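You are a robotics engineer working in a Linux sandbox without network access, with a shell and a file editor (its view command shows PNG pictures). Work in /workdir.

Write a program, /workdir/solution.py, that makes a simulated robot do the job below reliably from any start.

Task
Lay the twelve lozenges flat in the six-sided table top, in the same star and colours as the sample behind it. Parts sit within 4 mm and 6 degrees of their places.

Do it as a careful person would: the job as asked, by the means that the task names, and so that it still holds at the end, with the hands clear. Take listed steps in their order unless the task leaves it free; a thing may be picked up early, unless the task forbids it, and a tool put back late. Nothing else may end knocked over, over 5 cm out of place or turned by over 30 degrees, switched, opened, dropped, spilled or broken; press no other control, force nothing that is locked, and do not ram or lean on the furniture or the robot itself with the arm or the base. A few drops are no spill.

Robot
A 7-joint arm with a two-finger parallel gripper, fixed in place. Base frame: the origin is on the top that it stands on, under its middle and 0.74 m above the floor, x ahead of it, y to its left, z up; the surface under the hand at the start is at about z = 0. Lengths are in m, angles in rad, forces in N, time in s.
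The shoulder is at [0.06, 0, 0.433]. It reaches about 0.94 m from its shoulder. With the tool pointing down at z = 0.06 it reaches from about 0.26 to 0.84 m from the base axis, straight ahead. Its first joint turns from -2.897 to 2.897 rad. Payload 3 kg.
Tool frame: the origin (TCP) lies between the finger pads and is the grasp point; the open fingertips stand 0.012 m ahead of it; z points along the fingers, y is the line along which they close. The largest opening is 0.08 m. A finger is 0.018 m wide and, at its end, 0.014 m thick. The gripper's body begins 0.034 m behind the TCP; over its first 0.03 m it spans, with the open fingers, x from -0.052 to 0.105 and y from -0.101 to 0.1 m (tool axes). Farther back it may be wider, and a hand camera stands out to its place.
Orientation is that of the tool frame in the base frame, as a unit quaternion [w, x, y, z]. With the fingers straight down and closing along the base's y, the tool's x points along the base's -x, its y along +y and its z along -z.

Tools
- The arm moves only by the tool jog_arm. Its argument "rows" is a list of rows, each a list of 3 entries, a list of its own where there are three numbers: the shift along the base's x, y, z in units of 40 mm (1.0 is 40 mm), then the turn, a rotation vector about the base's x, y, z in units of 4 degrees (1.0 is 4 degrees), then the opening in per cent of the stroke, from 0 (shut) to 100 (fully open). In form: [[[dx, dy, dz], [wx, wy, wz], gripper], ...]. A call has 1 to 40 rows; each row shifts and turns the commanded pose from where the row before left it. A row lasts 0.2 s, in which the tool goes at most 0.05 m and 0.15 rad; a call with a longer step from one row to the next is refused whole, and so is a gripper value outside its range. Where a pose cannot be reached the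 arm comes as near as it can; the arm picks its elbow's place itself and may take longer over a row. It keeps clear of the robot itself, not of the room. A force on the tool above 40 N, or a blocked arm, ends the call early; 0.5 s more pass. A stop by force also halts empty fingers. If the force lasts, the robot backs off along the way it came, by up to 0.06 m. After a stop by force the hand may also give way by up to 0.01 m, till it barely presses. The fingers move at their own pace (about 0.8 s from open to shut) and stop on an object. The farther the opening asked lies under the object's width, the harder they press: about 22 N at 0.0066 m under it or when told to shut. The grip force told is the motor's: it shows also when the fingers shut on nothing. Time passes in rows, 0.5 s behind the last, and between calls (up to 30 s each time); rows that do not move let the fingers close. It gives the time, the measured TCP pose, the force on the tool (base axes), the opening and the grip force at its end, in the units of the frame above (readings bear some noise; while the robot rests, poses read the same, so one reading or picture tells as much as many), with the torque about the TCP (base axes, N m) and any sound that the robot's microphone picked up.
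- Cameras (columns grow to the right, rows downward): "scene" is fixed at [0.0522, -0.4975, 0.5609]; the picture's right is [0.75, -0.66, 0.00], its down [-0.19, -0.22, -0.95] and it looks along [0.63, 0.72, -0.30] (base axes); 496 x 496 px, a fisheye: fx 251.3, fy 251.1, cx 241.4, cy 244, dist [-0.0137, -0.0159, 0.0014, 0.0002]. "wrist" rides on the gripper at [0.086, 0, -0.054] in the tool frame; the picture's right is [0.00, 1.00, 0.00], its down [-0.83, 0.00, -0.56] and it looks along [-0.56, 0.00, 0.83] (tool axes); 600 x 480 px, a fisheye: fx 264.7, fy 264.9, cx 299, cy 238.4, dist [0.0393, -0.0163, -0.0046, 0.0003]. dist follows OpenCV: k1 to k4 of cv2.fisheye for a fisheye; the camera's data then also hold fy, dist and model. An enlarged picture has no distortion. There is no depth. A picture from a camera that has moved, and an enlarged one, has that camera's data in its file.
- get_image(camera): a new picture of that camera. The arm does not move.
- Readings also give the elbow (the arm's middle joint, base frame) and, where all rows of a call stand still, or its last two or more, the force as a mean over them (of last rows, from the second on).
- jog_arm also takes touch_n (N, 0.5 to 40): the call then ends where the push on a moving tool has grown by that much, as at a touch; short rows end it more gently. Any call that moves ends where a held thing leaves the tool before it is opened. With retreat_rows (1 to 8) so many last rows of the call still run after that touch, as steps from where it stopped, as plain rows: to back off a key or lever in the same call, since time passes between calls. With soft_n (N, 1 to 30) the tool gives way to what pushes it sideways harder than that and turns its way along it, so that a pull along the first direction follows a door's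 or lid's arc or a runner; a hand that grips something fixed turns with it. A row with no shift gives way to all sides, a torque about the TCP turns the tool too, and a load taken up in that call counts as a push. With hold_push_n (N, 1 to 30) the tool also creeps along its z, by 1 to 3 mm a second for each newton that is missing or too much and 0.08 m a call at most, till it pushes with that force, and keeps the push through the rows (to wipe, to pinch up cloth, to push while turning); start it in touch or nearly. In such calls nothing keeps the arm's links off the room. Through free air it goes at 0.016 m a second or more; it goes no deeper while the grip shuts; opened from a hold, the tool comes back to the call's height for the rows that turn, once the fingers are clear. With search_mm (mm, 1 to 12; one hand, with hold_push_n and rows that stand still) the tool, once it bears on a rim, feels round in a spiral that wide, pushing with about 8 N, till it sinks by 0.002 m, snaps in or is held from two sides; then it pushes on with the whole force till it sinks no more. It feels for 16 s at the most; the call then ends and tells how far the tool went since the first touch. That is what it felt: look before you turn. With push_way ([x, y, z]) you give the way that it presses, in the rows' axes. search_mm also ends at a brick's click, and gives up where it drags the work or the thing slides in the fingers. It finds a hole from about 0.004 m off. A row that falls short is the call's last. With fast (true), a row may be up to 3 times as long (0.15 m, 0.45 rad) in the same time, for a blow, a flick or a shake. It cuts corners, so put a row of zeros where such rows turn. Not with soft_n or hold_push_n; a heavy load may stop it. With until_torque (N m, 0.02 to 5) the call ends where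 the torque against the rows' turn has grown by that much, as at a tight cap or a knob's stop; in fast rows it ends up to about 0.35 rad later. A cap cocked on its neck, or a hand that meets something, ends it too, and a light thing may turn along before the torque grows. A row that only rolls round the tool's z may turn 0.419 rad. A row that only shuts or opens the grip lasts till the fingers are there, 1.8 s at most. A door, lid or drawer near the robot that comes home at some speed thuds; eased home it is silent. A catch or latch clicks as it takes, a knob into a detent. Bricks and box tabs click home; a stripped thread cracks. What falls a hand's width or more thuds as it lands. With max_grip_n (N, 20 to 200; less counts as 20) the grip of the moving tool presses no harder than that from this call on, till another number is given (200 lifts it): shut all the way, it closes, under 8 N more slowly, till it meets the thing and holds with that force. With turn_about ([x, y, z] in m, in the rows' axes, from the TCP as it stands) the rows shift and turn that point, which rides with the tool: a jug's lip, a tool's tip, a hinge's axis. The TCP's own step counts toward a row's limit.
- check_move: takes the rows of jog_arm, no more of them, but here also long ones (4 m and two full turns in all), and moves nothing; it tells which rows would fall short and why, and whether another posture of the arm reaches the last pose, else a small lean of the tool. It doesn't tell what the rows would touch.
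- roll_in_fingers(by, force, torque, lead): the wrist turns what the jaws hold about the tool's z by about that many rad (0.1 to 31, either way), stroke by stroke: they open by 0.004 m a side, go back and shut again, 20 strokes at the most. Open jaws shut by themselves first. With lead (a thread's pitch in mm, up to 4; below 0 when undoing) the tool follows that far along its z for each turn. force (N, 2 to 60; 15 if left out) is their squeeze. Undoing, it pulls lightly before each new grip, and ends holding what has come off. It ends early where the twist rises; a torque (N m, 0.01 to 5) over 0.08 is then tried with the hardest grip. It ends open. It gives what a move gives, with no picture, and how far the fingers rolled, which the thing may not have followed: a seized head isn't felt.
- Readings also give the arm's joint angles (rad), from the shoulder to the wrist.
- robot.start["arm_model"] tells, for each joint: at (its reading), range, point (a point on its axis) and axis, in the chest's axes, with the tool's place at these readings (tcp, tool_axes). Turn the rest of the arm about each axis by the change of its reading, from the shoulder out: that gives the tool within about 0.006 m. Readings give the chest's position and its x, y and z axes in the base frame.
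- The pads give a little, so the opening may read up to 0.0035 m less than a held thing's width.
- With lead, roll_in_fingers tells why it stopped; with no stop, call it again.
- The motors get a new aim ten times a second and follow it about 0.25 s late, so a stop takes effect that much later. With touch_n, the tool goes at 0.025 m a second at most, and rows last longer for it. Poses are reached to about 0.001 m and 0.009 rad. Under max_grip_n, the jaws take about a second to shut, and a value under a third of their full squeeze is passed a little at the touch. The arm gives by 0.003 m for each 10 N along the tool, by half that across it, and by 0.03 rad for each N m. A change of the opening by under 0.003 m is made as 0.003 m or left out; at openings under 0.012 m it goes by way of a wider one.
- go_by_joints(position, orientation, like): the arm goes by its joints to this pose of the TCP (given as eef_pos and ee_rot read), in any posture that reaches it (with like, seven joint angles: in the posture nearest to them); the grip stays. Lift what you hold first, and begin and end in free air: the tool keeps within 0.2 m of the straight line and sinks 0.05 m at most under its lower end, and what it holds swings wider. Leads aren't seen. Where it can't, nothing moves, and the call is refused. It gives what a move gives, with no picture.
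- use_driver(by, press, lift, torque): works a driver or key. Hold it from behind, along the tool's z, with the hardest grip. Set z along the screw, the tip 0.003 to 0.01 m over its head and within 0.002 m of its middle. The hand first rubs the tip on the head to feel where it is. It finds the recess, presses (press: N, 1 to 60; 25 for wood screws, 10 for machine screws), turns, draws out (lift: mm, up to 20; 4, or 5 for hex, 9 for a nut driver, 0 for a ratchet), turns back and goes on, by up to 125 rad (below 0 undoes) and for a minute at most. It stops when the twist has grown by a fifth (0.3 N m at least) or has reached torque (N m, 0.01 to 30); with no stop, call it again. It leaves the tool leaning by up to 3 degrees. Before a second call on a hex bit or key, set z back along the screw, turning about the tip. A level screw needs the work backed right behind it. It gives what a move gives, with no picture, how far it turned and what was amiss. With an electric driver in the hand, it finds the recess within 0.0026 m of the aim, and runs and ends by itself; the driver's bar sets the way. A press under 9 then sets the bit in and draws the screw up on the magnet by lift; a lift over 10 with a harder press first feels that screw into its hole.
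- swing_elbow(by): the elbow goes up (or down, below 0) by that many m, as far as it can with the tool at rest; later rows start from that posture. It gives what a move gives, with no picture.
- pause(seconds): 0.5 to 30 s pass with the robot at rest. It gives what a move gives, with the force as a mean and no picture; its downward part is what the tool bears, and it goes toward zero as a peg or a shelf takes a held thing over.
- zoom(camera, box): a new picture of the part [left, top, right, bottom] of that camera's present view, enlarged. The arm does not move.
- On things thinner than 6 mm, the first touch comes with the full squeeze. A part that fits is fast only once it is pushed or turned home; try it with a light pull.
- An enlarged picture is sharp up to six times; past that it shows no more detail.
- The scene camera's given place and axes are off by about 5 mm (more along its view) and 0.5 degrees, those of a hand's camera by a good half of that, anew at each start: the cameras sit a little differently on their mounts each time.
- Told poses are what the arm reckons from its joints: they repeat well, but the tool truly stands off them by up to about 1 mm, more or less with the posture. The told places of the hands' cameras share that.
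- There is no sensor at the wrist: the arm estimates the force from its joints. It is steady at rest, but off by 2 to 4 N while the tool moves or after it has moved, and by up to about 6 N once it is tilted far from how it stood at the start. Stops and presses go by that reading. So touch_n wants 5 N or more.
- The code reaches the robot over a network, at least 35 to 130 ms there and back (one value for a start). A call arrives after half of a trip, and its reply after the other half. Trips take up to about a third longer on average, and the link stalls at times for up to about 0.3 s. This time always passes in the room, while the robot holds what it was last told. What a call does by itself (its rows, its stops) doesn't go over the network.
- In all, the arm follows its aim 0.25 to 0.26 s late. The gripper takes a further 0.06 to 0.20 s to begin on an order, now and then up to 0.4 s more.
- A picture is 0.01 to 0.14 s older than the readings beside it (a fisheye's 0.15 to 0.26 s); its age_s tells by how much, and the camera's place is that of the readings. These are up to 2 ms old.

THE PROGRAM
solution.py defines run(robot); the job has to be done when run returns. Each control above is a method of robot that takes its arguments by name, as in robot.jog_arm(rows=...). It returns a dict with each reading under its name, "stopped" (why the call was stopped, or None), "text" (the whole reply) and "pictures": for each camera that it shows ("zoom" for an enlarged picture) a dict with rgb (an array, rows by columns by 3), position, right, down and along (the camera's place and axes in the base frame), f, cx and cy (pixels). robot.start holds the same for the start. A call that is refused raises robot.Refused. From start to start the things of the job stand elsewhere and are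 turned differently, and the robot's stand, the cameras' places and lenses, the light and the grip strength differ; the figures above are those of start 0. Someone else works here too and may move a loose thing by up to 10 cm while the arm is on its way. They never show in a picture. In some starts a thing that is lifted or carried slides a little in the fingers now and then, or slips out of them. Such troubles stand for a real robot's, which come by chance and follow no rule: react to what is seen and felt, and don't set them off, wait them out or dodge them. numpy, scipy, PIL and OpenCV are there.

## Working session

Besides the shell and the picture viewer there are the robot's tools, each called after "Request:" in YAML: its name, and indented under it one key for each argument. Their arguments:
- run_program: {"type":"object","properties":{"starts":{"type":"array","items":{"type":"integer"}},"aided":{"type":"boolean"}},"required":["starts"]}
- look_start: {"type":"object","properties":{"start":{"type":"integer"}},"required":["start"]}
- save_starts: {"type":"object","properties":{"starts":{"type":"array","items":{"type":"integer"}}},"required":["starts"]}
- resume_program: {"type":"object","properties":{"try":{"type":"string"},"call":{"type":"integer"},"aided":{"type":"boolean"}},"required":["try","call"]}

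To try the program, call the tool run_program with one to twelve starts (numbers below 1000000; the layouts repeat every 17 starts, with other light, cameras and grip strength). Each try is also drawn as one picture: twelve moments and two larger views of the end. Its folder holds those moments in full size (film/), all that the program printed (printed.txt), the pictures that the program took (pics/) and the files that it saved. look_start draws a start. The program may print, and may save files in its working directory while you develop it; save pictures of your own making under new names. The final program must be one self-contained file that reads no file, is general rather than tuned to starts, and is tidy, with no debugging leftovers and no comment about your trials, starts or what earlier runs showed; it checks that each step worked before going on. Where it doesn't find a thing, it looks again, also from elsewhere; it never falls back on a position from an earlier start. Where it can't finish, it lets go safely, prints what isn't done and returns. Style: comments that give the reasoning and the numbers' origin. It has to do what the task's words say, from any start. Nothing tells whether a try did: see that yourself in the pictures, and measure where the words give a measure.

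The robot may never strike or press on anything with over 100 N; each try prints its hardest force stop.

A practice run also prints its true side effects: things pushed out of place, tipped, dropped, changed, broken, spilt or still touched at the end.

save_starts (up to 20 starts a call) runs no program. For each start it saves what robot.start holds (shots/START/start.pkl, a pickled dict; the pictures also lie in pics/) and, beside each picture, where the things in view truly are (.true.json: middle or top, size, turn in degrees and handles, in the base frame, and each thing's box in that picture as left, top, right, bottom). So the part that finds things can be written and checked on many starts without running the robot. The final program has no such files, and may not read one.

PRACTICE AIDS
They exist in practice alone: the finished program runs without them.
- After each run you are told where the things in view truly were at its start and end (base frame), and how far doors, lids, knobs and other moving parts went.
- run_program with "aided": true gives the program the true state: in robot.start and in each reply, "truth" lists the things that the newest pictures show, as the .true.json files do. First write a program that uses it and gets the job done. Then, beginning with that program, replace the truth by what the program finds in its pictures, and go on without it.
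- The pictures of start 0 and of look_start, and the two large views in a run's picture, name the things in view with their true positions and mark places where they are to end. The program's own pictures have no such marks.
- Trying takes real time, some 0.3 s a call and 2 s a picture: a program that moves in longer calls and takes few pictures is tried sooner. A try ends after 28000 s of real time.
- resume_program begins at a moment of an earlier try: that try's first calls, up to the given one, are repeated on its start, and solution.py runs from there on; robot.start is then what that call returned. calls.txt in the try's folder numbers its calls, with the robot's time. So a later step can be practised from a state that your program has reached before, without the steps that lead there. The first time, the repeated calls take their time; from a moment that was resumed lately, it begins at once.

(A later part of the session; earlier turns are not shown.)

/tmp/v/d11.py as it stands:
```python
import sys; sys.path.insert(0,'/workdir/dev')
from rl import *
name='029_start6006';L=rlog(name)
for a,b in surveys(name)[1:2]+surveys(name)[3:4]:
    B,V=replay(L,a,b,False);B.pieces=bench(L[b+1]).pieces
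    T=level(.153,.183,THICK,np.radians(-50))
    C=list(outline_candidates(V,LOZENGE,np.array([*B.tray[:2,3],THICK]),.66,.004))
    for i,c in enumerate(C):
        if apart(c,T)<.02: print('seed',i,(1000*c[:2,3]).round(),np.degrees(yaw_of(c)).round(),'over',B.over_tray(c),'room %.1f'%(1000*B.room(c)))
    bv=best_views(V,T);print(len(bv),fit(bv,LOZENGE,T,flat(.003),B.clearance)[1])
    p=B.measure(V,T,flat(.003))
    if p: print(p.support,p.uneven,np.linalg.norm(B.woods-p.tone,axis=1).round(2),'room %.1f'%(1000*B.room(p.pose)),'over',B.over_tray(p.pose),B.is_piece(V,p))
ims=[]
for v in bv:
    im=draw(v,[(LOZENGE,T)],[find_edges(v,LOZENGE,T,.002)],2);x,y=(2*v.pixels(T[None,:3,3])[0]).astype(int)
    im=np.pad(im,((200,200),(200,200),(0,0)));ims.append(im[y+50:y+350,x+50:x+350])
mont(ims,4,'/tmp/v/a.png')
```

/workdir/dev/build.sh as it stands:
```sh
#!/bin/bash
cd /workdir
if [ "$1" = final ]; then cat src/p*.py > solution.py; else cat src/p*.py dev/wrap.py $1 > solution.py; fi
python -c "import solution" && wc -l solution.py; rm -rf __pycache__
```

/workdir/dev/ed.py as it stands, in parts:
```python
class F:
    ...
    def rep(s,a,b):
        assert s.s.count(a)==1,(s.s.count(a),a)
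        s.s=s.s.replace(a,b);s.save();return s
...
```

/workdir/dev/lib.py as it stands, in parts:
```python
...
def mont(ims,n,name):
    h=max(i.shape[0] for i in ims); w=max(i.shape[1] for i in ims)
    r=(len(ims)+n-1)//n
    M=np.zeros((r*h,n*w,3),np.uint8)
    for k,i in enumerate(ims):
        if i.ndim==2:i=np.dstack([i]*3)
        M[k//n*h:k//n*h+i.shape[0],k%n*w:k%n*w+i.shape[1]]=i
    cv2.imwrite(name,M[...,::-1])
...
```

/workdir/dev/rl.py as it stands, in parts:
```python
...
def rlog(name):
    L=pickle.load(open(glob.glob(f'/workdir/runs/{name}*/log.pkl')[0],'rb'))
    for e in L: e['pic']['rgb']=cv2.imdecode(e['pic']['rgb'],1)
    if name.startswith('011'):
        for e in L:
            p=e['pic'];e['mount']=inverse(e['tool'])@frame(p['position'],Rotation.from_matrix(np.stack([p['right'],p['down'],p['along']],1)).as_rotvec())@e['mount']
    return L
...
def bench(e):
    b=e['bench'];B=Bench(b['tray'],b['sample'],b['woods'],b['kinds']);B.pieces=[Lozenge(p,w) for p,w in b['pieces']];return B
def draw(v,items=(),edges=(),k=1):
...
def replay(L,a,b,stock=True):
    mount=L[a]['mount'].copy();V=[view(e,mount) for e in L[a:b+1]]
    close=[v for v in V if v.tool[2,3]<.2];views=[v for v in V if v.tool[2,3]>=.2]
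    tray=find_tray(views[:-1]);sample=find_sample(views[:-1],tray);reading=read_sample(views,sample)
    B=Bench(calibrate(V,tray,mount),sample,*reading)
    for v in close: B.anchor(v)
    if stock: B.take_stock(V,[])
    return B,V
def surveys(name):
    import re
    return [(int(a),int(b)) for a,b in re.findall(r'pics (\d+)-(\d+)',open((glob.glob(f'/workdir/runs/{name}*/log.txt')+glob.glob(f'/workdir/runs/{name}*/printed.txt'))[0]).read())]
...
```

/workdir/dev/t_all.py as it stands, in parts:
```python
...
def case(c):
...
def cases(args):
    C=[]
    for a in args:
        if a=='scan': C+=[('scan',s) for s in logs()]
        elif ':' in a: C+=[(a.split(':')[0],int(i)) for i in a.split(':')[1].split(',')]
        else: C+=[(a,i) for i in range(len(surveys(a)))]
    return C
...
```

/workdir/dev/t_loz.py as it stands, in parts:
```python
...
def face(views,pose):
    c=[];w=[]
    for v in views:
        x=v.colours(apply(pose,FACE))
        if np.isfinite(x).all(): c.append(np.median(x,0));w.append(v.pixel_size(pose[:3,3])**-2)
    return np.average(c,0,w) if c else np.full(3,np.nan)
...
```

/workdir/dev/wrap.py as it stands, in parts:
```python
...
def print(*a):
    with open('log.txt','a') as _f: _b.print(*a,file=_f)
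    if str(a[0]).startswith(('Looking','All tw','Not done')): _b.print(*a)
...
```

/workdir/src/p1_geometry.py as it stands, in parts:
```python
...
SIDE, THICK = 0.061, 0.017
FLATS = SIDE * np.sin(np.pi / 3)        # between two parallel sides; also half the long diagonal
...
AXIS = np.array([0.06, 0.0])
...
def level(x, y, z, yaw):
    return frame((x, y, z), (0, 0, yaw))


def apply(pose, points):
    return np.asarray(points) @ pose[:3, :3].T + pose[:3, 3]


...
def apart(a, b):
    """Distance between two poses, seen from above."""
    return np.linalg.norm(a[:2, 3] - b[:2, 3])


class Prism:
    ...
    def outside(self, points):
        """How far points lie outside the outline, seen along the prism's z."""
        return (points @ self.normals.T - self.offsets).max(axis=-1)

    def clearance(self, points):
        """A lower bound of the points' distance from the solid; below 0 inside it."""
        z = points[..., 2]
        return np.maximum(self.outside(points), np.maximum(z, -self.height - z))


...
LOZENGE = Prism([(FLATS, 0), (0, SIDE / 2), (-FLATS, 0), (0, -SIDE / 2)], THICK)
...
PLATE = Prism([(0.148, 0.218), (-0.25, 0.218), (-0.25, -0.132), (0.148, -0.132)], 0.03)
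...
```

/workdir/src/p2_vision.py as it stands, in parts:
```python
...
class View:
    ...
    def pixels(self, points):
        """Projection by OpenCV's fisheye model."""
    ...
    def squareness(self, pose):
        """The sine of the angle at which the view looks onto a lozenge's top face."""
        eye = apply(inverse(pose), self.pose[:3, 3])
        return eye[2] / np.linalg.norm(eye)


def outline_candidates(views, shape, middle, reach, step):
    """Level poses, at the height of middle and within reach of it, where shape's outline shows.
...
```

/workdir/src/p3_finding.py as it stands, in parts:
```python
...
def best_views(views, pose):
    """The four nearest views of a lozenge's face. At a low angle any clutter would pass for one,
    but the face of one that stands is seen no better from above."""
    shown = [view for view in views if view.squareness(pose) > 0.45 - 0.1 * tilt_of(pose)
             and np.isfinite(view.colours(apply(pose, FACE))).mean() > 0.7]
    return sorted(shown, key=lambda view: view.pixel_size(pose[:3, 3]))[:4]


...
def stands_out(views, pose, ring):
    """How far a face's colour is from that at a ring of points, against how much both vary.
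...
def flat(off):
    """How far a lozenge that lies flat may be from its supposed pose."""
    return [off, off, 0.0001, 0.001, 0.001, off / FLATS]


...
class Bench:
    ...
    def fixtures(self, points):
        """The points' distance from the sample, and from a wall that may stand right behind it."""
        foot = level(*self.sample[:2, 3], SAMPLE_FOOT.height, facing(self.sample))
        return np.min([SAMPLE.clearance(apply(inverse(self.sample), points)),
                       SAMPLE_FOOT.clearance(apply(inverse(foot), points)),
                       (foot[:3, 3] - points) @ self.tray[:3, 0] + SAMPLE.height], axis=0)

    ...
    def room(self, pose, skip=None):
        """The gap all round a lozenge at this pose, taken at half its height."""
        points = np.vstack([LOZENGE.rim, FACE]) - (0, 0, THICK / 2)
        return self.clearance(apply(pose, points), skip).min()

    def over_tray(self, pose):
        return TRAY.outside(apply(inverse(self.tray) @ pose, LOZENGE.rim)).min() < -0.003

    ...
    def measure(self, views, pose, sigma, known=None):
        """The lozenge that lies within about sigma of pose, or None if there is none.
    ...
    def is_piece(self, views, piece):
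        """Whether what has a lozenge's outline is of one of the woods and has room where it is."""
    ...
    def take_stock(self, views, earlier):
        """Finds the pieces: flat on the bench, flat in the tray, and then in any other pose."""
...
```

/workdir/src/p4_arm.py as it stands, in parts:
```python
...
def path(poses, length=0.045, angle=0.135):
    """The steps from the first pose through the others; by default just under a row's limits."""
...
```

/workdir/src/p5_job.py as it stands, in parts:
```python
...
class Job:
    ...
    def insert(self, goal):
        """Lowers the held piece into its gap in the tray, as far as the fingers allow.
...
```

```bash
cd /workdir; cat dev/wrap.py; cat dev/rl.py; cat dev/t_all.py; cat dev/t_ghost.py; cat dev/ed.py; cat dev/brief.sh
```

```text
# ======== development logging (not part of the final program)
import pickle as _pk, time as _tm
_run=run
import builtins as _b
def print(*a):
    with open('log.txt','a') as _f: _b.print(*a,file=_f)
    if str(a[0]).startswith(('Looking','All tw','Not done')): _b.print(*a)
def run(robot):
    if 'wrist' not in robot.start.get('pictures',{}): robot.start['pictures']=robot.get_image(camera='wrist')['pictures']
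    LOG=[];S={'truth':[],'r':robot.start,'n':0,'pic':0,'cm':0,'fits':[],'anch':None,'j4':0,'j3':0}
    def f(a,k=1000,d=1): return np.round(np.asarray(a)*k,d).tolist()
    def js(): return f(S['r']['joint angles'],1,2)
    class R:
        start=robot.start;Refused=robot.Refused
        def jog_arm(s,**k):
            r=robot.jog_arm(**k);S['r']=r;S['n']+=1
            if r['stopped'] or 'out of reach' in r['text']: print('     [call %d] stop:'%S['n'],(r['stopped'] or 'OUT OF REACH')[11:60],r['eef_pos'],r['contact_force'],r['width'],js())
            if 'leant' in r['text']: print('     [call %d] LEANT'%S['n'],r['eef_pos'],js(),[l for l in r['text'].split('\n') if 'leant' in l][0][-90:])
            return r
        def swing_elbow(s,**k):
            b=js();r=robot.swing_elbow(**k);S['r']=r;S['n']+=1;print('     swing',b,js());return r
        def go_by_joints(s,**k):
            b=js();r=robot.go_by_joints(**k);S['r']=r;S['n']+=1;print('     UNTWIST',b,js());return r
        def check_move(s,**k):
            S['n']+=1;S['cm']+=1;return robot.check_move(**k)
        def get_image(s,**k):
            r=robot.get_image(**k);S['truth']=r.get('truth',[]);S['n']+=1;S['pic']+=1;return r
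        def __getattr__(s,n): return getattr(robot,n)
    def near(p):
        T=[t for t in S['truth'] if 'loz' in t['name']]
        if not T: return ''
        c=apply(p,(0,0,-THICK/2))
        t=min(T,key=lambda t:np.linalg.norm(np.array(t['centre'])-c))
        return 'T-est %s yaw %.1f tilt %s'%(f(np.array(t['centre'])-c),(t['yaw']-np.degrees(yaw_of(p))+90)%180-90,t['tilt'])
    def hook(cls,name,fn):
        old=getattr(cls,name)
        def new(self,*a,**k): return fn(old,self,*a,**k)
        setattr(cls,name,new)
    def look(old,self):
        v=old(self);j=S['job'];S['fits']=[];S['anch']=None
        LOG.append(dict(pic={k:x for k,x in v.lens.items()},tool=self.pose,width=self.width,mount=self.mount.copy(),truth=S['truth'],call=S['n'],in_hand=j.in_hand,held=j.held is not None,joints=js(),
            bench=None if j.bench is None else dict(tray=j.bench.tray,sample=j.bench.sample,woods=j.bench.woods,kinds=[c.wood for c in j.bench.cells],pieces=[(p.pose,p.wood) for p in j.bench.pieces])))
        return v
    hook(Arm,'picture',look)
    global fit
    _fit=fit
    def fit(*a,**k):
        r=_fit(*a,**k);S['fits'].append(r);return r
    def anchor(old,self,view,*a):
        r=old(self,view,*a);S['anch']=r;return r
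    hook(Bench,'anchor',anchor)
    def anch(p):
        return '' if S['anch'] is None else 'anchor %s'%f(difference(S['anch']@p,p))
    def sup(): return [f(r[1],1,2) for r in S['fits']]
    def survey(old,self,*a):
        S.setdefault('m0',self.arm.mount.copy());S['job']=self;t=_tm.time();n=len(LOG);old(self,*a);B=self.bench
        print('survey',self.idle,'pics %d-%d'%(n,len(LOG)-1),'call',S['n'],'t=%.0f'%S['r']['clock'],'pieces',len(B.pieces),np.bincount([p.wood for p in B.pieces]).tolist(),'kinds',''.join(str(c.wood) for c in B.cells),'open',len(self.open_cells()),'minsup %.2f'%min(p.support for p in B.pieces),'tray',f(B.tray[:2,3]),'%.2f'%np.degrees(yaw_of(B.tray)),'mount',f(difference(self.arm.mount,S['m0'])),'real %.0f'%(_tm.time()-t))
        for p in self.loose_pieces():
            if B.over_tray(p.pose) or tilt_of(p.pose)>.03 or p.pose[2,3]>.02: print('   odd piece wood',p.wood,f(p.pose[:3,3]),'yaw %.1f tilt %.1f sup %.2f'%(np.degrees(yaw_of(p.pose)),np.degrees(tilt_of(p.pose)),p.support),near(p.pose))
        o=[]
        for k,c in enumerate(B.cells):
            for p in B.pieces:
                if p.lies_in(c,.008,.2): o.append('%d:%.1f/%.1f'%(k,1000*apart(p.pose,c.pose),np.degrees(difference(aligned(p.pose,c.pose),c.pose)[5])))
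        if o: print('   cells',' '.join(o))
    hook(Job,'survey',survey)
    def take(old,self,piece,tool):
        c=polar(piece.pose@tool);print('take wood',piece.wood,'r %.3f az %.0f roll %.0f lean %.0f'%(c[0],*np.degrees([c[1],c[3],c[4]])),'tips',f(apply(tool,(0,0,TIP))),'call',S['n'],'t=%.0f'%S['r']['clock'],'checks',S['cm'])
        return old(self,piece,tool)
    hook(Job,'take',take)
    def lay(old,self,goal,*a):
        k=int(np.argmin([apart(c.pose,goal) for c in self.bench.cells]));print('  lay cell',k,'off %.1f'%(1000*apart(self.bench.cells[k].pose,goal)),'room %.1f'%(1000*self.bench.room(self.way_in(goal))),'call',S['n'])
        return old(self,goal,*a)
    hook(Job,'lay',lay)
    def slide(old,self,piece,goal):
        print('slide by %.1f tilt %.0f'%(1000*apart(piece.pose,goal),np.degrees(tilt_of(piece.pose))),'call',S['n']);return old(self,piece,goal)
    hook(Job,'slide',slide)
    def push(old,self,a,b,*k):
        r=old(self,a,b,*k);print('push',f(a),f(b),r,'call',S['n']);return r
    hook(Job,'push',push)
    def draw(old,self,p):
        n=S['cm'];self.trying=None
        try: old(self,p)
        finally: print('push draw_out',f(p.pose[:3,3]),'checks',S['cm']-n,'call',S['n'],None if self.trying is None else (f(self.trying[:3,3]),f(np.degrees(polar(self.trying)[3:]),1,0)))
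    hook(Job,'draw_out',draw)
    def recheck(old,self,piece,*a):
        b=piece.pose
        try: return old(self,piece,*a)
        finally:
            d=difference(piece.pose,b);print('    recheck #%d'%(len(LOG)-1),f(d[:3]),'yaw %.1f'%np.degrees(d[5]),'sup',sup(),near(piece.pose),anch(piece.pose),'j',js()[1:4])
    hook(Job,'recheck',recheck)
    def held(old,self,*a,**k):
        b=self.in_hand;p=None
        try:
            p=old(self,*a,**k);return p
        finally:
            if p is None: print('    held #%d FAILED'%(len(LOG)-1),'w',self.arm.width,'sup',sup()[:1])
            else:
                w=inverse(p)@self.arm.pose@self.in_hand
                d=difference(self.in_hand,b);print('    held #%d'%(len(LOG)-1),'w %.1f'%(1000*self.arm.width),'change',f(d[:3]),f(np.degrees(d[3:]),1),'sup',[f(r[1],1,2) for r in S['fits'] if r[0] is self.in_hand],'tilt %.1f'%np.degrees(tilt_of(w)),near(w),anch(w))
    hook(Job,'look_at_held',held)
    import random
    rng=random.Random(int(abs(robot.start['eef_pos'][0])*1e5)+int(robot.start['clock']*10)+globals().get('SEED',0))
    def jog(old,self,steps,**g):
        j=S.get('job');S['inj']=S.get('inj',0)
        if globals().get('INJECT') and j and j.held and len(steps)>6 and not g and self.width>.04 and S['inj']<globals().get('MOST',99) and j.bench.over_tray(steps[-1]) and len(j.open_cells())<=globals().get('FROM',12) and rng.random()<INJECT:
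            S['inj']+=1;k=len(steps)-rng.choice([1,2,2,3,3,4,4,5]);print('INJECTED SLIP %d rows before the end'%(len(steps)-k))
            rows=self._rows(steps)
            for row in rows[k:]: row[2]=100
            self._read(self.robot.jog_arm(rows=rows[-40:]));self.aim=self.pose;return False
        return old(self,steps,**g)
    hook(Arm,'_jog',jog)
    def grip(old,self,o):
        if o>0 and self.opening==0 and self.width>.04: print('      release miss',f(difference(self.pose,S['goal'])),'z %.1f'%(1000*self.pose[2,3]))
        return old(self,o)
    hook(Arm,'grip',grip)
    def feel(old,self,*p):
        S['goal']=p[-1];return old(self,*p)
    hook(Arm,'feel',feel)
    def press(old,self,*p):
        a=self.pose;old(self,*p);print('      pressed: wanted',f((p[-1]-a)[:2,3]),'went',f((self.pose-a)[:3,3]),'force',S['r']['contact_force'])
    hook(Arm,'press_along',press)
    try: _run(R())
    finally:
        print('end t=%.0f calls %d pics %d'%(S['r']['clock'],S['n'],S['pic']))
        for e in LOG: e['pic']['rgb']=cv2.imencode('.png',e['pic']['rgb'])[1]
        _pk.dump(LOG,open('log.pkl','wb'))
import sys,time
from lib import *
exec(''.join(open(f).read() for f in sorted(glob.glob('/workdir/src/p*.py'))))
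def rlog(name):
    L=pickle.load(open(glob.glob(f'/workdir/runs/{name}*/log.pkl')[0],'rb'))
    for e in L: e['pic']['rgb']=cv2.imdecode(e['pic']['rgb'],1)
    if name.startswith('011'):
        for e in L:
            p=e['pic'];e['mount']=inverse(e['tool'])@frame(p['position'],Rotation.from_matrix(np.stack([p['right'],p['down'],p['along']],1)).as_rotvec())@e['mount']
    return L
def view(e,mount=None,fingers=True):
    v=View(e['pic'],e['tool'],e['mount'] if mount is None else mount)
    if fingers: v.blank_robot(e['width'])
    return v
def bench(e):
    b=e['bench'];B=Bench(b['tray'],b['sample'],b['woods'],b['kinds']);B.pieces=[Lozenge(p,w) for p,w in b['pieces']];return B
def draw(v,items=(),edges=(),k=1):
    im=v.lens['rgb'].copy();m=np.isnan(v.image[...,0]);im[m]=im[m]*.75+[0,0,50]
    im=cv2.resize(im,None,fx=k,fy=k,interpolation=cv2.INTER_CUBIC)
    for shape,pose in items:
        for p in v.pixels(apply(pose,shape.rim)): cv2.circle(im,tuple(((p+.5)*k-.5).round().astype(int).tolist()),1,(0,255,255),-1)
    for ed in edges:
        if ed is None: continue
        for p,c,o in zip(v.pixels(ed.seen_at),ed.contrast,ed.sharp): cv2.circle(im,tuple(((p+.5)*k-.5).round().astype(int).tolist()),2,(255,0,255) if c<.45 else (0,255,0) if o else (0,0,255),-1)
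    return im
def show(L,idx,name='/tmp/v/a.png',n=3,k=1):
    ims=[]
    for i in idx:
        e=L[i];v=view(e,fingers=not e['held']);items=[];ed=[]
        if e['bench']:
            B=bench(e);items=[(TRAY,B.tray)]+[(LOZENGE,p.pose) for p in B.pieces];ed=[find_edges(v,TRAY,B.tray,.004,B.clearance)]
        if e['held']: items.append((LOZENGE,e['tool']@e['in_hand']));ed.append(find_edges(v,LOZENGE,e['tool']@e['in_hand'],.003))
        im=draw(v,items,ed,k);cv2.putText(im,str(i),(5,25),0,.8,(255,255,255),2);ims.append(im)
    mont(ims,n,name)
def replay(L,a,b,stock=True):
    mount=L[a]['mount'].copy();V=[view(e,mount) for e in L[a:b+1]]
    close=[v for v in V if v.tool[2,3]<.2];views=[v for v in V if v.tool[2,3]>=.2]
    tray=find_tray(views[:-1]);sample=find_sample(views[:-1],tray);reading=read_sample(views,sample)
    B=Bench(calibrate(V,tray,mount),sample,*reading)
    for v in close: B.anchor(v)
    if stock: B.take_stock(V,[])
    return B,V
def surveys(name):
    import re
    return [(int(a),int(b)) for a,b in re.findall(r'pics (\d+)-(\d+)',open((glob.glob(f'/workdir/runs/{name}*/log.txt')+glob.glob(f'/workdir/runs/{name}*/printed.txt'))[0]).read())]
if __name__=='__main__':
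    show(rlog(sys.argv[1]),list(map(int,sys.argv[2:])))
from rl import *
from multiprocessing import Pool
cv2.setNumThreads(1)
def tool_of(r):
    q=r['ee_rot'];return frame(r['eef_pos'],Rotation.from_quat([*q[1:],q[0]]).as_rotvec())
def cam(p): return frame(p['position'],Rotation.from_matrix(np.stack([p['right'],p['down'],p['along']],1)).as_rotvec())
def uniq(lists):
    T=[]
    for l in lists:
        for t in l:
            if 'loz' in t['name'] and not any(np.linalg.norm(np.subtract(t['centre'],u['centre']))<.004 for u in T): T.append(t)
    return T
def case(c):
    name,i=c
    if name=='scan':
        L=load(i);st=L[0][1];mount=inverse(tool_of(st))@cam(st['pictures']['wrist']);V=[]
        for t,r in L[1:]:
            v=View(r['pictures']['wrist'],cam(r['pictures']['wrist'])@inverse(mount),mount);v.blank_robot(.08);V.append(v)
        tray=calibrate(V,find_tray(V[:6]),mount);P=find_sample(V[:6],tray)
        cols=np.array([tone_at(V,apply(P@c,FACE))[0] for c in pattern(1.5*SIDE,FLATS)])
        for k in range(6):
            if not np.isfinite(cols[k]).all(): cols[k]=cols[2]
        kinds=fclusterdata(cols,3,'maxclust',method='ward')-1
        B=Bench(tray,P,np.array([cols[kinds==k].mean(0) for k in range(3)]),kinds)
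        return B,V,uniq(r['truth'] for t,r in L)
    L=rlog(name);a,b=surveys(name)[i];B,V=replay(L,a,b,False)
    return B,V,uniq(e['truth'] for e in L[a:b+1])
def one(c):
    B,V,T=case(c);w0=B.woods.copy();t=time.time();B.take_stock(V,[]);t=time.time()-t
    out=[];real=[]
    for p in B.pieces:
        m=apply(p.pose,(0,0,-THICK/2));u=min(T,key=lambda t:np.linalg.norm(m-t['centre']));e=np.linalg.norm(m-u['centre'])
        d=np.linalg.norm(w0-p.tone,axis=1).min()
        if e>.007 or not p.is_flat: out.append('    %s w%d %s yaw %.0f tilt %.0f sup %.2f uneven %.2f tone %.2f err %.0f truetilt %s'%('GHOST' if e>.007 else 'odd',p.wood,np.round(1000*p.pose[:3,3]),np.degrees(yaw_of(p.pose)),np.degrees(tilt_of(p.pose)),p.support,p.uneven,d,1000*e,u['tilt']))
        if e<=.007: real.append((p.support,p.uneven,d,B.over_tray(p.pose),p.wood,u['name'][0]))
    for u in T:
        if min(np.linalg.norm(apply(p.pose,(0,0,-THICK/2))-u['centre']) for p in B.pieces)>.007: out.append('    MISSED %s %s %s'%(u['name'],u['centre'],u['tilt']))
    sup=lambda k:min([r[0] for r in real if r[3]==k],default=1)
    return '%s %s n=%d/%d %s sup bench %.2f tray %.2f uneven %.2f tone %.2f %.0fs'%(*c,len(B.pieces),len(T),'' if len({r[4:] for r in real})==3 else 'WOODS!',sup(0),sup(1),max(r[1] for r in real),max(r[2] for r in real),t)+''.join('\n'+o for o in out)
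def cases(args):
    C=[]
    for a in args:
        if a=='scan': C+=[('scan',s) for s in logs()]
        elif ':' in a: C+=[(a.split(':')[0],int(i)) for i in a.split(':')[1].split(',')]
        else: C+=[(a,i) for i in range(len(surveys(a)))]
    return C
if __name__=='__main__':
    with Pool(2) as P:
        for r in P.imap(one,cases(sys.argv[1:])): print(r,flush=True)
from t_all import *
def one(c):
    try: B,V,T=case(c)
    except Exception as e: return '%s %s ERR %r'%(*c,e)
    B.take_stock(V,[]);real=list(B.pieces)
    # every bench candidate that passes all but stands_out
    out=[]
    mid=np.array([*B.tray[:2,3],THICK]);n=0
    for seed in outline_candidates(V,LOZENGE,mid,.66,.004):
        if B.over_tray(seed) or apart(seed,level(*AXIS,0,0))>.87 or B.room(seed)<-.007 or B.fixtures(seed[:3,3])<0: continue
        n+=1
        if n>60: break
        p=B.measure(V,seed,flat(.003))
        if p is None: continue
        pose=p.pose
        if (np.linalg.norm(B.woods - p.tone, axis=1).min() < 2.5 and p.uneven < 0.35 and B.room(pose) > -0.003 and B.fixtures(apply(pose, FACE)).min() > 0):
            out.append('   extra r %.2f %s sup %.2f uneven %.2f tone %.2f out %.2f'%(apart(pose,level(*AXIS,0,0)),(1000*pose[:2,3]).round(),p.support,p.uneven,np.linalg.norm(B.woods - p.tone, axis=1).min(),stands_out(best_views(V,pose),pose)))
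    r=[(stands_out(best_views(V,p.pose),p.pose),p.support) for p in real if not B.over_tray(p.pose)]
    return '%s %s n=%d minout %.2f minsup %.2f'%(*c,len(real),min([a for a,b in r],default=9),min([b for a,b in r],default=9))+''.join('\n'+o for o in out)
if __name__=='__main__':
    with Pool(2) as P:
        for r in P.imap(one,cases(sys.argv[1:])): print(r,flush=True)
class F:
    def __init__(s,n):
        import glob
        s.p=glob.glob('/workdir/src/%s*.py'%n)[0] if len(n)==2 else n;s.s=open(s.p).read()
    def rep(s,a,b):
        assert s.s.count(a)==1,(s.s.count(a),a)
        s.s=s.s.replace(a,b);s.save();return s
    def between(s,a,b,new):
        assert s.s.count(a)==1,(s.s.count(a),a)
        i=s.s.index(a);j=s.s.index(b,i) if b else len(s.s);s.s=s.s[:i]+new+s.s[j:];s.save();return s
    def save(s): open(s.p,'w').write(s.s)
#!/bin/bash
for d in "$@"; do echo "== $d"; grep -E "Looking|survey|slide|odd|FAILED|left the|UNTWIST|OUT OF|INJECT|pressed|^push|LEANT|passed its|blocked|Not done|All twelve|Error|stop: [^r]" $(ls /workdir/runs/$d/log.txt /workdir/runs/$d/printed.txt 2>/dev/null | head -1) | sed -e 's/kinds [0-9]* //' -e 's/ tray \[.*//' -e 's/the commande//' | cut -c1-135; done
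```

```bash
cd /workdir; export OMP_NUM_THREADS=1 OPENBLAS_NUM_THREADS=1; python /tmp/v/d11.py; sed -n 305,346p src/p5_job.py; dev/brief.sh 029_start6006 | head -30
```

```text
seed 18 [154. 182.] 130.0 over False room 8.5
seed 130 [154. 182.] 35.0 over False room 8.5
2 (np.float64(0.0), np.float64(0.75))
seed 19 [154. 182.] 130.0 over False room 8.5
seed 146 [154. 178.] 45.0 over False room 8.5
2 (np.float64(0.0), np.float64(0.75))
            self.look_at_held()
            tool = goal @ inverse(self.in_hand)
            self.arm.move(shifted(tool, (0, 0, THICK + 0.008)))
            self.arm.feel(tool)
            if self.arm.pose[2, 3] > tool[2, 3] + 0.005:
                raise Setback("the lozenge did not get down to the bench")
        piece, self.held = self.held, None
        self.arm.grip(OPEN)
        piece.pose = goal
        self.bench.pieces.append(piece)
        self.arm.move(above(self.arm.aim))
        self.recheck(piece)

    def slide(self, piece, goal):
        """Presses the shut fingers on a piece's top and slides it to the goal; false if the arm
        cannot get there. As a rule the pads grip the wood better than the wood grips the tray.

        A piece that lies askew is pressed on its high side, which levels it, and is wiggled at
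        the goal so that it finds its gap.
        """
        def ends(y, yaw, pitch):
            spot = (*(0.018 * piece.pose[2, :2] + (0, y)), 0)
            return [fingertips_at(apply(pose, spot), yaw_of(pose) + yaw, pitch)
                    for pose in (piece.pose, goal)]

        def cost(contact):
            y, _, pitch = contact
            return sum(map(self.effort, ends(*contact))) + 100 * abs(y) + 20 * abs(pitch)

        goal = aligned(goal, piece.pose)
        contacts = itertools.product((0, 0.01, -0.01), np.radians((90, -90, 0, 180)),
                                     np.radians((0, 6, -6, 12, -12)))
        contact = next((contact for contact in sorted(contacts, key=cost) if cost(contact) < np.inf
                        and all(map(self.can_work_at, ends(*contact)))), None)
        if contact is None or piece.slides >= 3:
            return False
        piece.slides += 1
        self.trying = ends(*contact)[0]
        self.arm.opening = OPEN
        self.travel(above(shifted(self.trying, (0, 0, 0.03 * tilt_of(piece.pose)))))
        to_told = self.recheck(piece)
        start, end = (to_told @ tool for tool in ends(*contact))
== 029_start6006
survey 0 pics 0-10 call 28 t=41 pieces 12 [6, 3, 3] open 12 minsup 0.99
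slide by 3.4 tilt 0 call 118
      pressed: wanted [-0.8, -5.3] went [0.1, -3.1, -0.2] force [-0.2, 6.9, 6.9]
Looking again: a lozenge is not where it was expected.
survey 0 pics 39-49 call 193 t=240 pieces 11 [5, 3, 3] open 7 minsup 0.99
survey 1 pics 50-60 call 223 t=311 pieces 11 [5, 3, 3] open 7 minsup 0.99
survey 2 pics 61-72 call 256 t=389 pieces 11 [5, 3, 3] open 7 minsup 0.94
survey 3 pics 73-84 call 288 t=464 pieces 11 [3, 3, 5] open 7 minsup 1.00
survey 4 pics 85-96 call 320 t=538 pieces 11 [3, 3, 5] open 7 minsup 0.98
survey 5 pics 97-108 call 353 t=615 pieces 11 [5, 3, 3] open 7 minsup 0.94
survey 0 pics 139-149 call 514 t=838 pieces 11 [5, 3, 3] open 1 minsup 0.89
survey 1 pics 150-160 call 544 t=909 pieces 12 [5, 4, 3] open 1 minsup 0.88
   odd piece wood 1 [433.8, -97.9, 23.2] yaw 60.5 tilt 5.6 sup 0.88 
slide by 35.0 tilt 6 call 544
Looking again: the fingers did not meet the lozenge's top.
survey 2 pics 162-173 call 587 t=983 pieces 11 [5, 3, 3] open 1 minsup 0.90
survey 3 pics 174-185 call 619 t=1058 pieces 12 [3, 4, 5] open 1 minsup 0.83
   odd piece wood 1 [434.3, -97.3, 25.0] yaw 59.7 tilt 0.0 sup 0.83 
survey 4 pics 186-197 call 651 t=1113 pieces 12 [3, 4, 5] open 1 minsup 0.87
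   odd piece wood 1 [434.0, -98.0, 23.2] yaw 60.5 tilt 5.8 sup 0.87 
slide by 35.0 tilt 6 call 651
Looking again: the fingers did not meet the lozenge's top.
survey 5 pics 199-210 call 694 t=1190 pieces 11 [5, 3, 3] open 1 minsup 0.89
survey 6 pics 211-222 call 726 t=1265 pieces 12 [3, 4, 5] open 1 minsup 0.88
   odd piece wood 1 [433.8, -98.4, 23.1] yaw 60.2 tilt 6.5 sup 0.92 
slide by 35.0 tilt 6 call 726
Looking again: the fingers did not meet the lozenge's top.
survey 7 pics 224-235 call 768 t=1339 pieces 12 [3, 4, 5] open 1 minsup 0.87
   odd piece wood 1 [433.8, -98.0, 23.0] yaw 60.5 tilt 5.9 sup 0.87 
```

View /tmp/v/a.png

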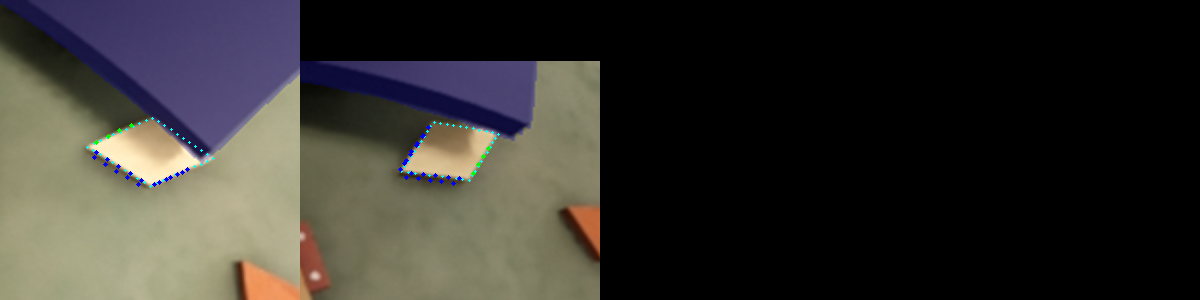

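```bash
cd /workdir; export OMP_NUM_THREADS=1 OPENBLAS_NUM_THREADS=1; cat > /tmp/v/e.py <<'E'
import sys; sys.path.insert(0,'/workdir/dev')
from ed import F
f=F('p3')
f.rep("""        A new one has to show all four sides; of one that is known, three will do.
""","""        A new one has to show all four sides. Three will do if it is known, or if it lies so near
        the robot's plate that this may hide one.
""")
f.rep("""        if (known or worst > 0.25) and mean > 0.68:
""","""        if (known or worst > 0.25 or abs(PLATE.outside(pose[:3, 3])) < FLATS) and mean > 0.68:
""")
E
python /tmp/v/e.py
cat > /tmp/v/d12.py <<'E'
import sys; sys.path.insert(0,'/workdir/dev')
from rl import *
name='029_start6006';L=rlog(name)
for a,b in surveys(name)[1:8]:
    B,V=replay(L,a,b,False);B.pieces=bench(L[b+1]).pieces
    T=level(.153,.183,THICK,np.radians(-50))
    bv=best_views(V,T)
    p=B.measure(V,T,flat(.003))
    print(a,b,len(bv),end=' ')
    if p:
        pose=p.pose
        ring = apply(pose, 1.9 * LOZENGE.rim - (0, 0, THICK / 2))
        bare = B.clearance(ring) > np.minimum(0.006, ring[:, 2] - 0.001)
        print((1000*pose[:2,3]).round(1),'%.2f %.2f'%(p.support,p.uneven),np.linalg.norm(B.woods-p.tone,axis=1).round(2),'out %.2f'%stands_out(bv,pose,ring[bare]),B.is_piece(V,p))
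    else: print(None)
E
python /tmp/v/d12.py
```

```text
39 49 2 [153.  182.1] 0.75 0.12 [0.37 1.53 3.31] out 1.09 False
50 60 2 [152.9 182.5] 0.75 0.12 [0.34 1.61 3.35] out 1.06 False
61 72 2 [153.2 181.9] 0.75 0.12 [0.35 1.67 3.34] out 0.97 False
73 84 4 [152.4 182.7] 1.00 0.10 [3.39 1.6  0.3 ] out 1.01 True
85 96 3 [153.5 182.6] 1.00 0.10 [3.37 1.52 0.39] out 0.96 True
97 108 2 [153.5 182. ] 0.75 0.10 [0.32 1.62 3.27] out 1.09 False
139 149 2 [152.2 182.6] 0.75 0.11 [0.38 1.6  3.4 ] out 1.12 False
```

```bash
cd /workdir; export OMP_NUM_THREADS=1 OPENBLAS_NUM_THREADS=1; cat > /tmp/v/e.py <<'E'
import sys; sys.path.insert(0,'/workdir/dev')
from ed import F
f=F('p3')
f.rep("""        A new one has to show all four sides. Three will do if it is known, or if it lies so near
        the robot's plate that this may hide one.
""","""        A new one has to show all four sides; three will do if it is known or lies by the plate.
""")
f.rep("""        if (known or worst > 0.25 or abs(PLATE.outside(pose[:3, 3])) < FLATS) and mean > 0.68:
""","""        if (known or worst > 0.25 or by_plate(pose)) and mean > 0.68:
""")
f.rep("""        return (piece.is_flat and piece.support > 0.9
""","""        return (piece.is_flat and piece.support > (0.7 if by_plate(pose) else 0.9)
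""")
f.rep("""def facing(sample):
""","""def by_plate(pose):
    \"\"\"Whether the robot's plate may hide a side of a lozenge, and shade its face.\"\"\"
    return PLATE.outside(pose[:3, 3]) < SIDE / 2


def facing(sample):
""")
E
python /tmp/v/e.py
cat > dev/t_ghost.py <<'E'
from t_all import *
def one(c):
    try: B,V,T=case(c)
    except Exception as e: return '%s %s ERR %r'%(*c,e)
    B.take_stock(V,[]);real=list(B.pieces)
    out=[]
    mid=np.array([*B.tray[:2,3],THICK]);n=0;m=0
    for seed in outline_candidates(V,LOZENGE,mid,.66,.004):
        if B.over_tray(seed) or apart(seed,level(*AXIS,0,0))>.87 or B.room(seed)<-.007 or B.fixtures(seed[:3,3])<0: continue
        n+=1
        if n>60: break
        m+=by_plate(seed)
        p=B.measure(V,seed,flat(.003))
        if p is None: continue
        pose=p.pose;ok=B.is_piece(V,p)
        if ok or by_plate(pose):
            out.append('   %s plate %d %s sup %.2f uneven %.2f tone %.2f'%('EXTRA' if ok else 'refused',by_plate(pose),(1000*pose[:2,3]).round(),p.support,p.uneven,np.linalg.norm(B.woods - p.tone, axis=1).min()))
    return '%s %s n=%d odd %d byplate %d seeds %d'%(*c,len(real),sum(not p.is_flat for p in real),sum(by_plate(p.pose) for p in real),m)+''.join('\n'+o for o in out)
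if __name__=='__main__':
    with Pool(2) as P:
        for r in P.imap(one,cases(sys.argv[1:])): print(r,flush=True)
E
ls runs | tr '\n' ' '; cd dev; (time python t_ghost.py $(ls ../runs | grep -E '^02[89]_start' | sed 's/$/:0/') 029_start6006:1,2,3) > /tmp/v/g.txt 2>&1; cat /tmp/v/g.txt
```

```text
002_start2 003_start2 004_start7 005_start10 005_start11 005_start17 005_start18 005_start19 005_start20 005_start21 005_start22 005_start23 005_start7 005_start8 005_start9 006_start12 006_start13 006_start14 006_start15 006_start16 007_start14 008_start3 009_start3 010_start3 011_start3 011_start7 012_start3 013_start0 013_start14 013_start2 013_start6 014_start0 014_start14 014_start2 014_start6 015_start0 016_start0 017_start2 018_start10 018_start11 018_start16 018_start8 019_start35 019_start37 019_start38 019_start39 019_start41 019_start43 020_start3 021_start3 022_start34 022_start36 022_start40 022_start42 022_start44 022_start45 022_start46 022_start47 022_start48 022_start49 022_start50 023_start42 024_start34 025_start0 026_start50 027_start31 027_start51 027_start65 028_start52 028_start53 028_start54 028_start55 028_start56 028_start57 028_start58 028_start59 028_start60 028_start61 028_start62 028_start63 029_start1001 029_start2002 029_start3003 029_start4004 029_start5005 029_start6006 029_start64 029_start66 029_start67 029_start68 029_start7007 029_start8008 028_start52 0 n=12 odd 0 byplate 0 seeds 7
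028_start53 0 n=12 odd 0 byplate 0 seeds 6
028_start54 0 n=12 odd 0 byplate 0 seeds 8
028_start55 0 n=12 odd 0 byplate 0 seeds 18
028_start56 0 n=12 odd 0 byplate 0 seeds 3
028_start57 0 n=12 odd 0 byplate 0 seeds 12
028_start58 0 n=12 odd 0 byplate 0 seeds 3
028_start59 0 n=12 odd 0 byplate 0 seeds 4
028_start60 0 n=12 odd 0 byplate 0 seeds 5
028_start61 0 n=12 odd 0 byplate 0 seeds 6
028_start62 0 n=12 odd 0 byplate 0 seeds 17
028_start63 0 n=12 odd 0 byplate 0 seeds 8
029_start1001 0 n=12 odd 0 byplate 0 seeds 8
029_start2002 0 n=12 odd 0 byplate 0 seeds 8
029_start3003 0 n=12 odd 0 byplate 0 seeds 5
029_start4004 0 n=12 odd 0 byplate 0 seeds 4
   EXTRA plate 0 [556. 606.] sup 0.76 uneven 0.16 tone 2.04
029_start5005 0 n=12 odd 0 byplate 0 seeds 9
029_start6006 0 n=12 odd 0 byplate 0 seeds 3
029_start64 0 n=12 odd 0 byplate 0 seeds 8
029_start66 0 n=12 odd 0 byplate 0 seeds 10
029_start67 0 n=12 odd 0 byplate 0 seeds 6
029_start68 0 n=12 odd 0 byplate 1 seeds 4
029_start7007 0 n=12 odd 0 byplate 0 seeds 10
029_start8008 0 n=12 odd 0 byplate 0 seeds 6
029_start6006 1 n=12 odd 0 byplate 1 seeds 5
029_start6006 2 n=12 odd 0 byplate 1 seeds 5
029_start6006 3 n=12 odd 0 byplate 1 seeds 13

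real	6m57.248s
user	10m16.716s
sys	0m2.307s
```

```bash
cd /workdir; export OMP_NUM_THREADS=1 OPENBLAS_NUM_THREADS=1; grep -n "by_plate" src/*.py; awk 'length>100' src/*.py; dev/build.sh; pgrep -af python | head
cat > /tmp/v/d13.py <<'E'
import sys; sys.path.insert(0,'/workdir/dev')
from rl import *
name='029_start4004';L=rlog(name);a,b=surveys(name)[0]
B,V=replay(L,a,b,True)
for seed in outline_candidates(V,LOZENGE,np.array([*B.tray[:2,3],THICK]),.66,.004):
    if apart(seed,level(.556,.606,0,0))<.015:
        p=B.measure(V,seed,flat(.003))
        if p and B.is_piece(V,p): break
bv=best_views(V,p.pose);ims=[]
ring = apply(p.pose, 1.9 * LOZENGE.rim - (0, 0, THICK / 2))
print(len(bv),p.support,stands_out(bv,p.pose,ring),[round(v.squareness(p.pose),2) for v in bv])
for v in bv:
    im=draw(v,[(LOZENGE,p.pose)],[],3);x,y=(3*v.pixels(p.pose[None,:3,3])[0]).astype(int)
    im=np.pad(im,((200,200),(200,200),(0,0)));ims.append(im[y+50:y+350,x+50:x+350])
mont(ims,len(ims),'/tmp/v/a.png')
E
python /tmp/v/d13.py
```

```text
src/p3_finding.py:154:def by_plate(pose):
src/p3_finding.py:262:        if (known or worst > 0.25 or by_plate(pose)) and mean > 0.68:
src/p3_finding.py:278:        return (piece.is_flat and piece.support > (0.7 if by_plate(pose) else 0.9)
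1685 solution.py
2 0.7637908067583057 1.8992562 [np.float64(0.61), np.float64(0.56)]
```

View /tmp/v/a.png

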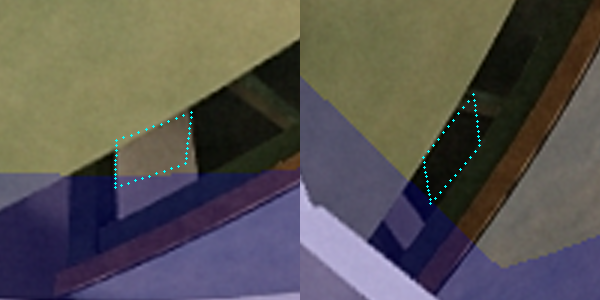

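Request:
resume_program:
  try: "029_start6006"
  call: 193

```text
start 6006: the program ran to its end; ended at 568 s after 278 calls; force stops 0; side effects: none; picture: runs/030_start6006/film.png
truly, at the start (base frame, m): maple lozenge middle [0.214, 0.195, 0.009], turned -49.0 degrees; maple lozenge middle [0.35, -0.281, 0.009], turned 7.0 degrees; maple lozenge middle [0.524, 0.356, 0.009], turned -101.0 degrees; maple lozenge middle [0.138, -0.424, 0.009], turned -122.0 degrees; maple lozenge middle [0.492, 0.213, 0.009], turned -93.0 degrees; maple lozenge middle [0.338, -0.454, 0.009], turned -9.0 degrees; walnut lozenge middle [0.38, 0.204, 0.009], turned -28.0 degrees; cherry lozenge middle [0.454, -0.312, 0.009], turned -93.0 degrees; walnut lozenge middle [0.214, -0.286, 0.009], turned -102.0 degrees; cherry lozenge middle [0.385, 0.352, 0.009], turned -41.0 degrees; walnut lozenge middle [0.569, -0.389, 0.009], turned -85.0 degrees; cherry lozenge middle [0.172, 0.355, 0.009], turned -97.0 degrees; sample middle [0.665, -0.101, 0.144], turned -97.0 degrees; table top middle [0.355, -0.05, 0.01], turned -90.0 degrees
truly, at the end (base frame, m): maple lozenge middle [0.436, -0.096, 0.017], turned 60.0 degrees; maple lozenge middle [0.355, -0.143, 0.017], turned 0.0 degrees; maple lozenge middle [0.274, -0.004, 0.017], turned -120.0 degrees; maple lozenge middle [0.274, -0.097, 0.017], turned -60.0 degrees; maple lozenge middle [0.436, -0.003, 0.017], turned -60.0 degrees; maple lozenge middle [0.355, 0.044, 0.017], turned 0.0 degrees; walnut lozenge middle [0.382, -0.096, 0.017], turned -60.0 degrees; cherry lozenge middle [0.327, -0.004, 0.017], turned -60.0 degrees; walnut lozenge middle [0.3, -0.051, 0.017], turned 0.0 degrees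; cherry lozenge middle [0.409, -0.049, 0.017], turned 180.0 degrees; walnut lozenge middle [0.382, -0.003, 0.017], turned -120.0 degrees; cherry lozenge middle [0.328, -0.097, 0.017], turned -120.0 degrees; table top middle [0.355, -0.05, 0.01], turned -90.0 degrees; sample middle [0.665, -0.101, 0.144], turned -97.0 degrees
All twelve lozenges lie in their places.
```

```bash
cd /workdir; dev/brief.sh 030_start6006; grep -n -A6 "draw_out" runs/030_start6006/log.txt | cut -c1-190 | head -50
```

```text
== 030_start6006
survey 0 pics 0-10 call 28 t=281 pieces 12 [6, 3, 3] open 7 minsup 0.75
slide by 3.0 tilt 0 call 146
      pressed: wanted [-3.9, 0.9] went [-3.5, 0.6, 0.0] force [1.0, 0.7, 7.4]
survey 0 pics 52-62 call 275 t=557 pieces 12 [6, 3, 3] open 0 minsup 0.97
All twelve lozenges lie in their places.
```

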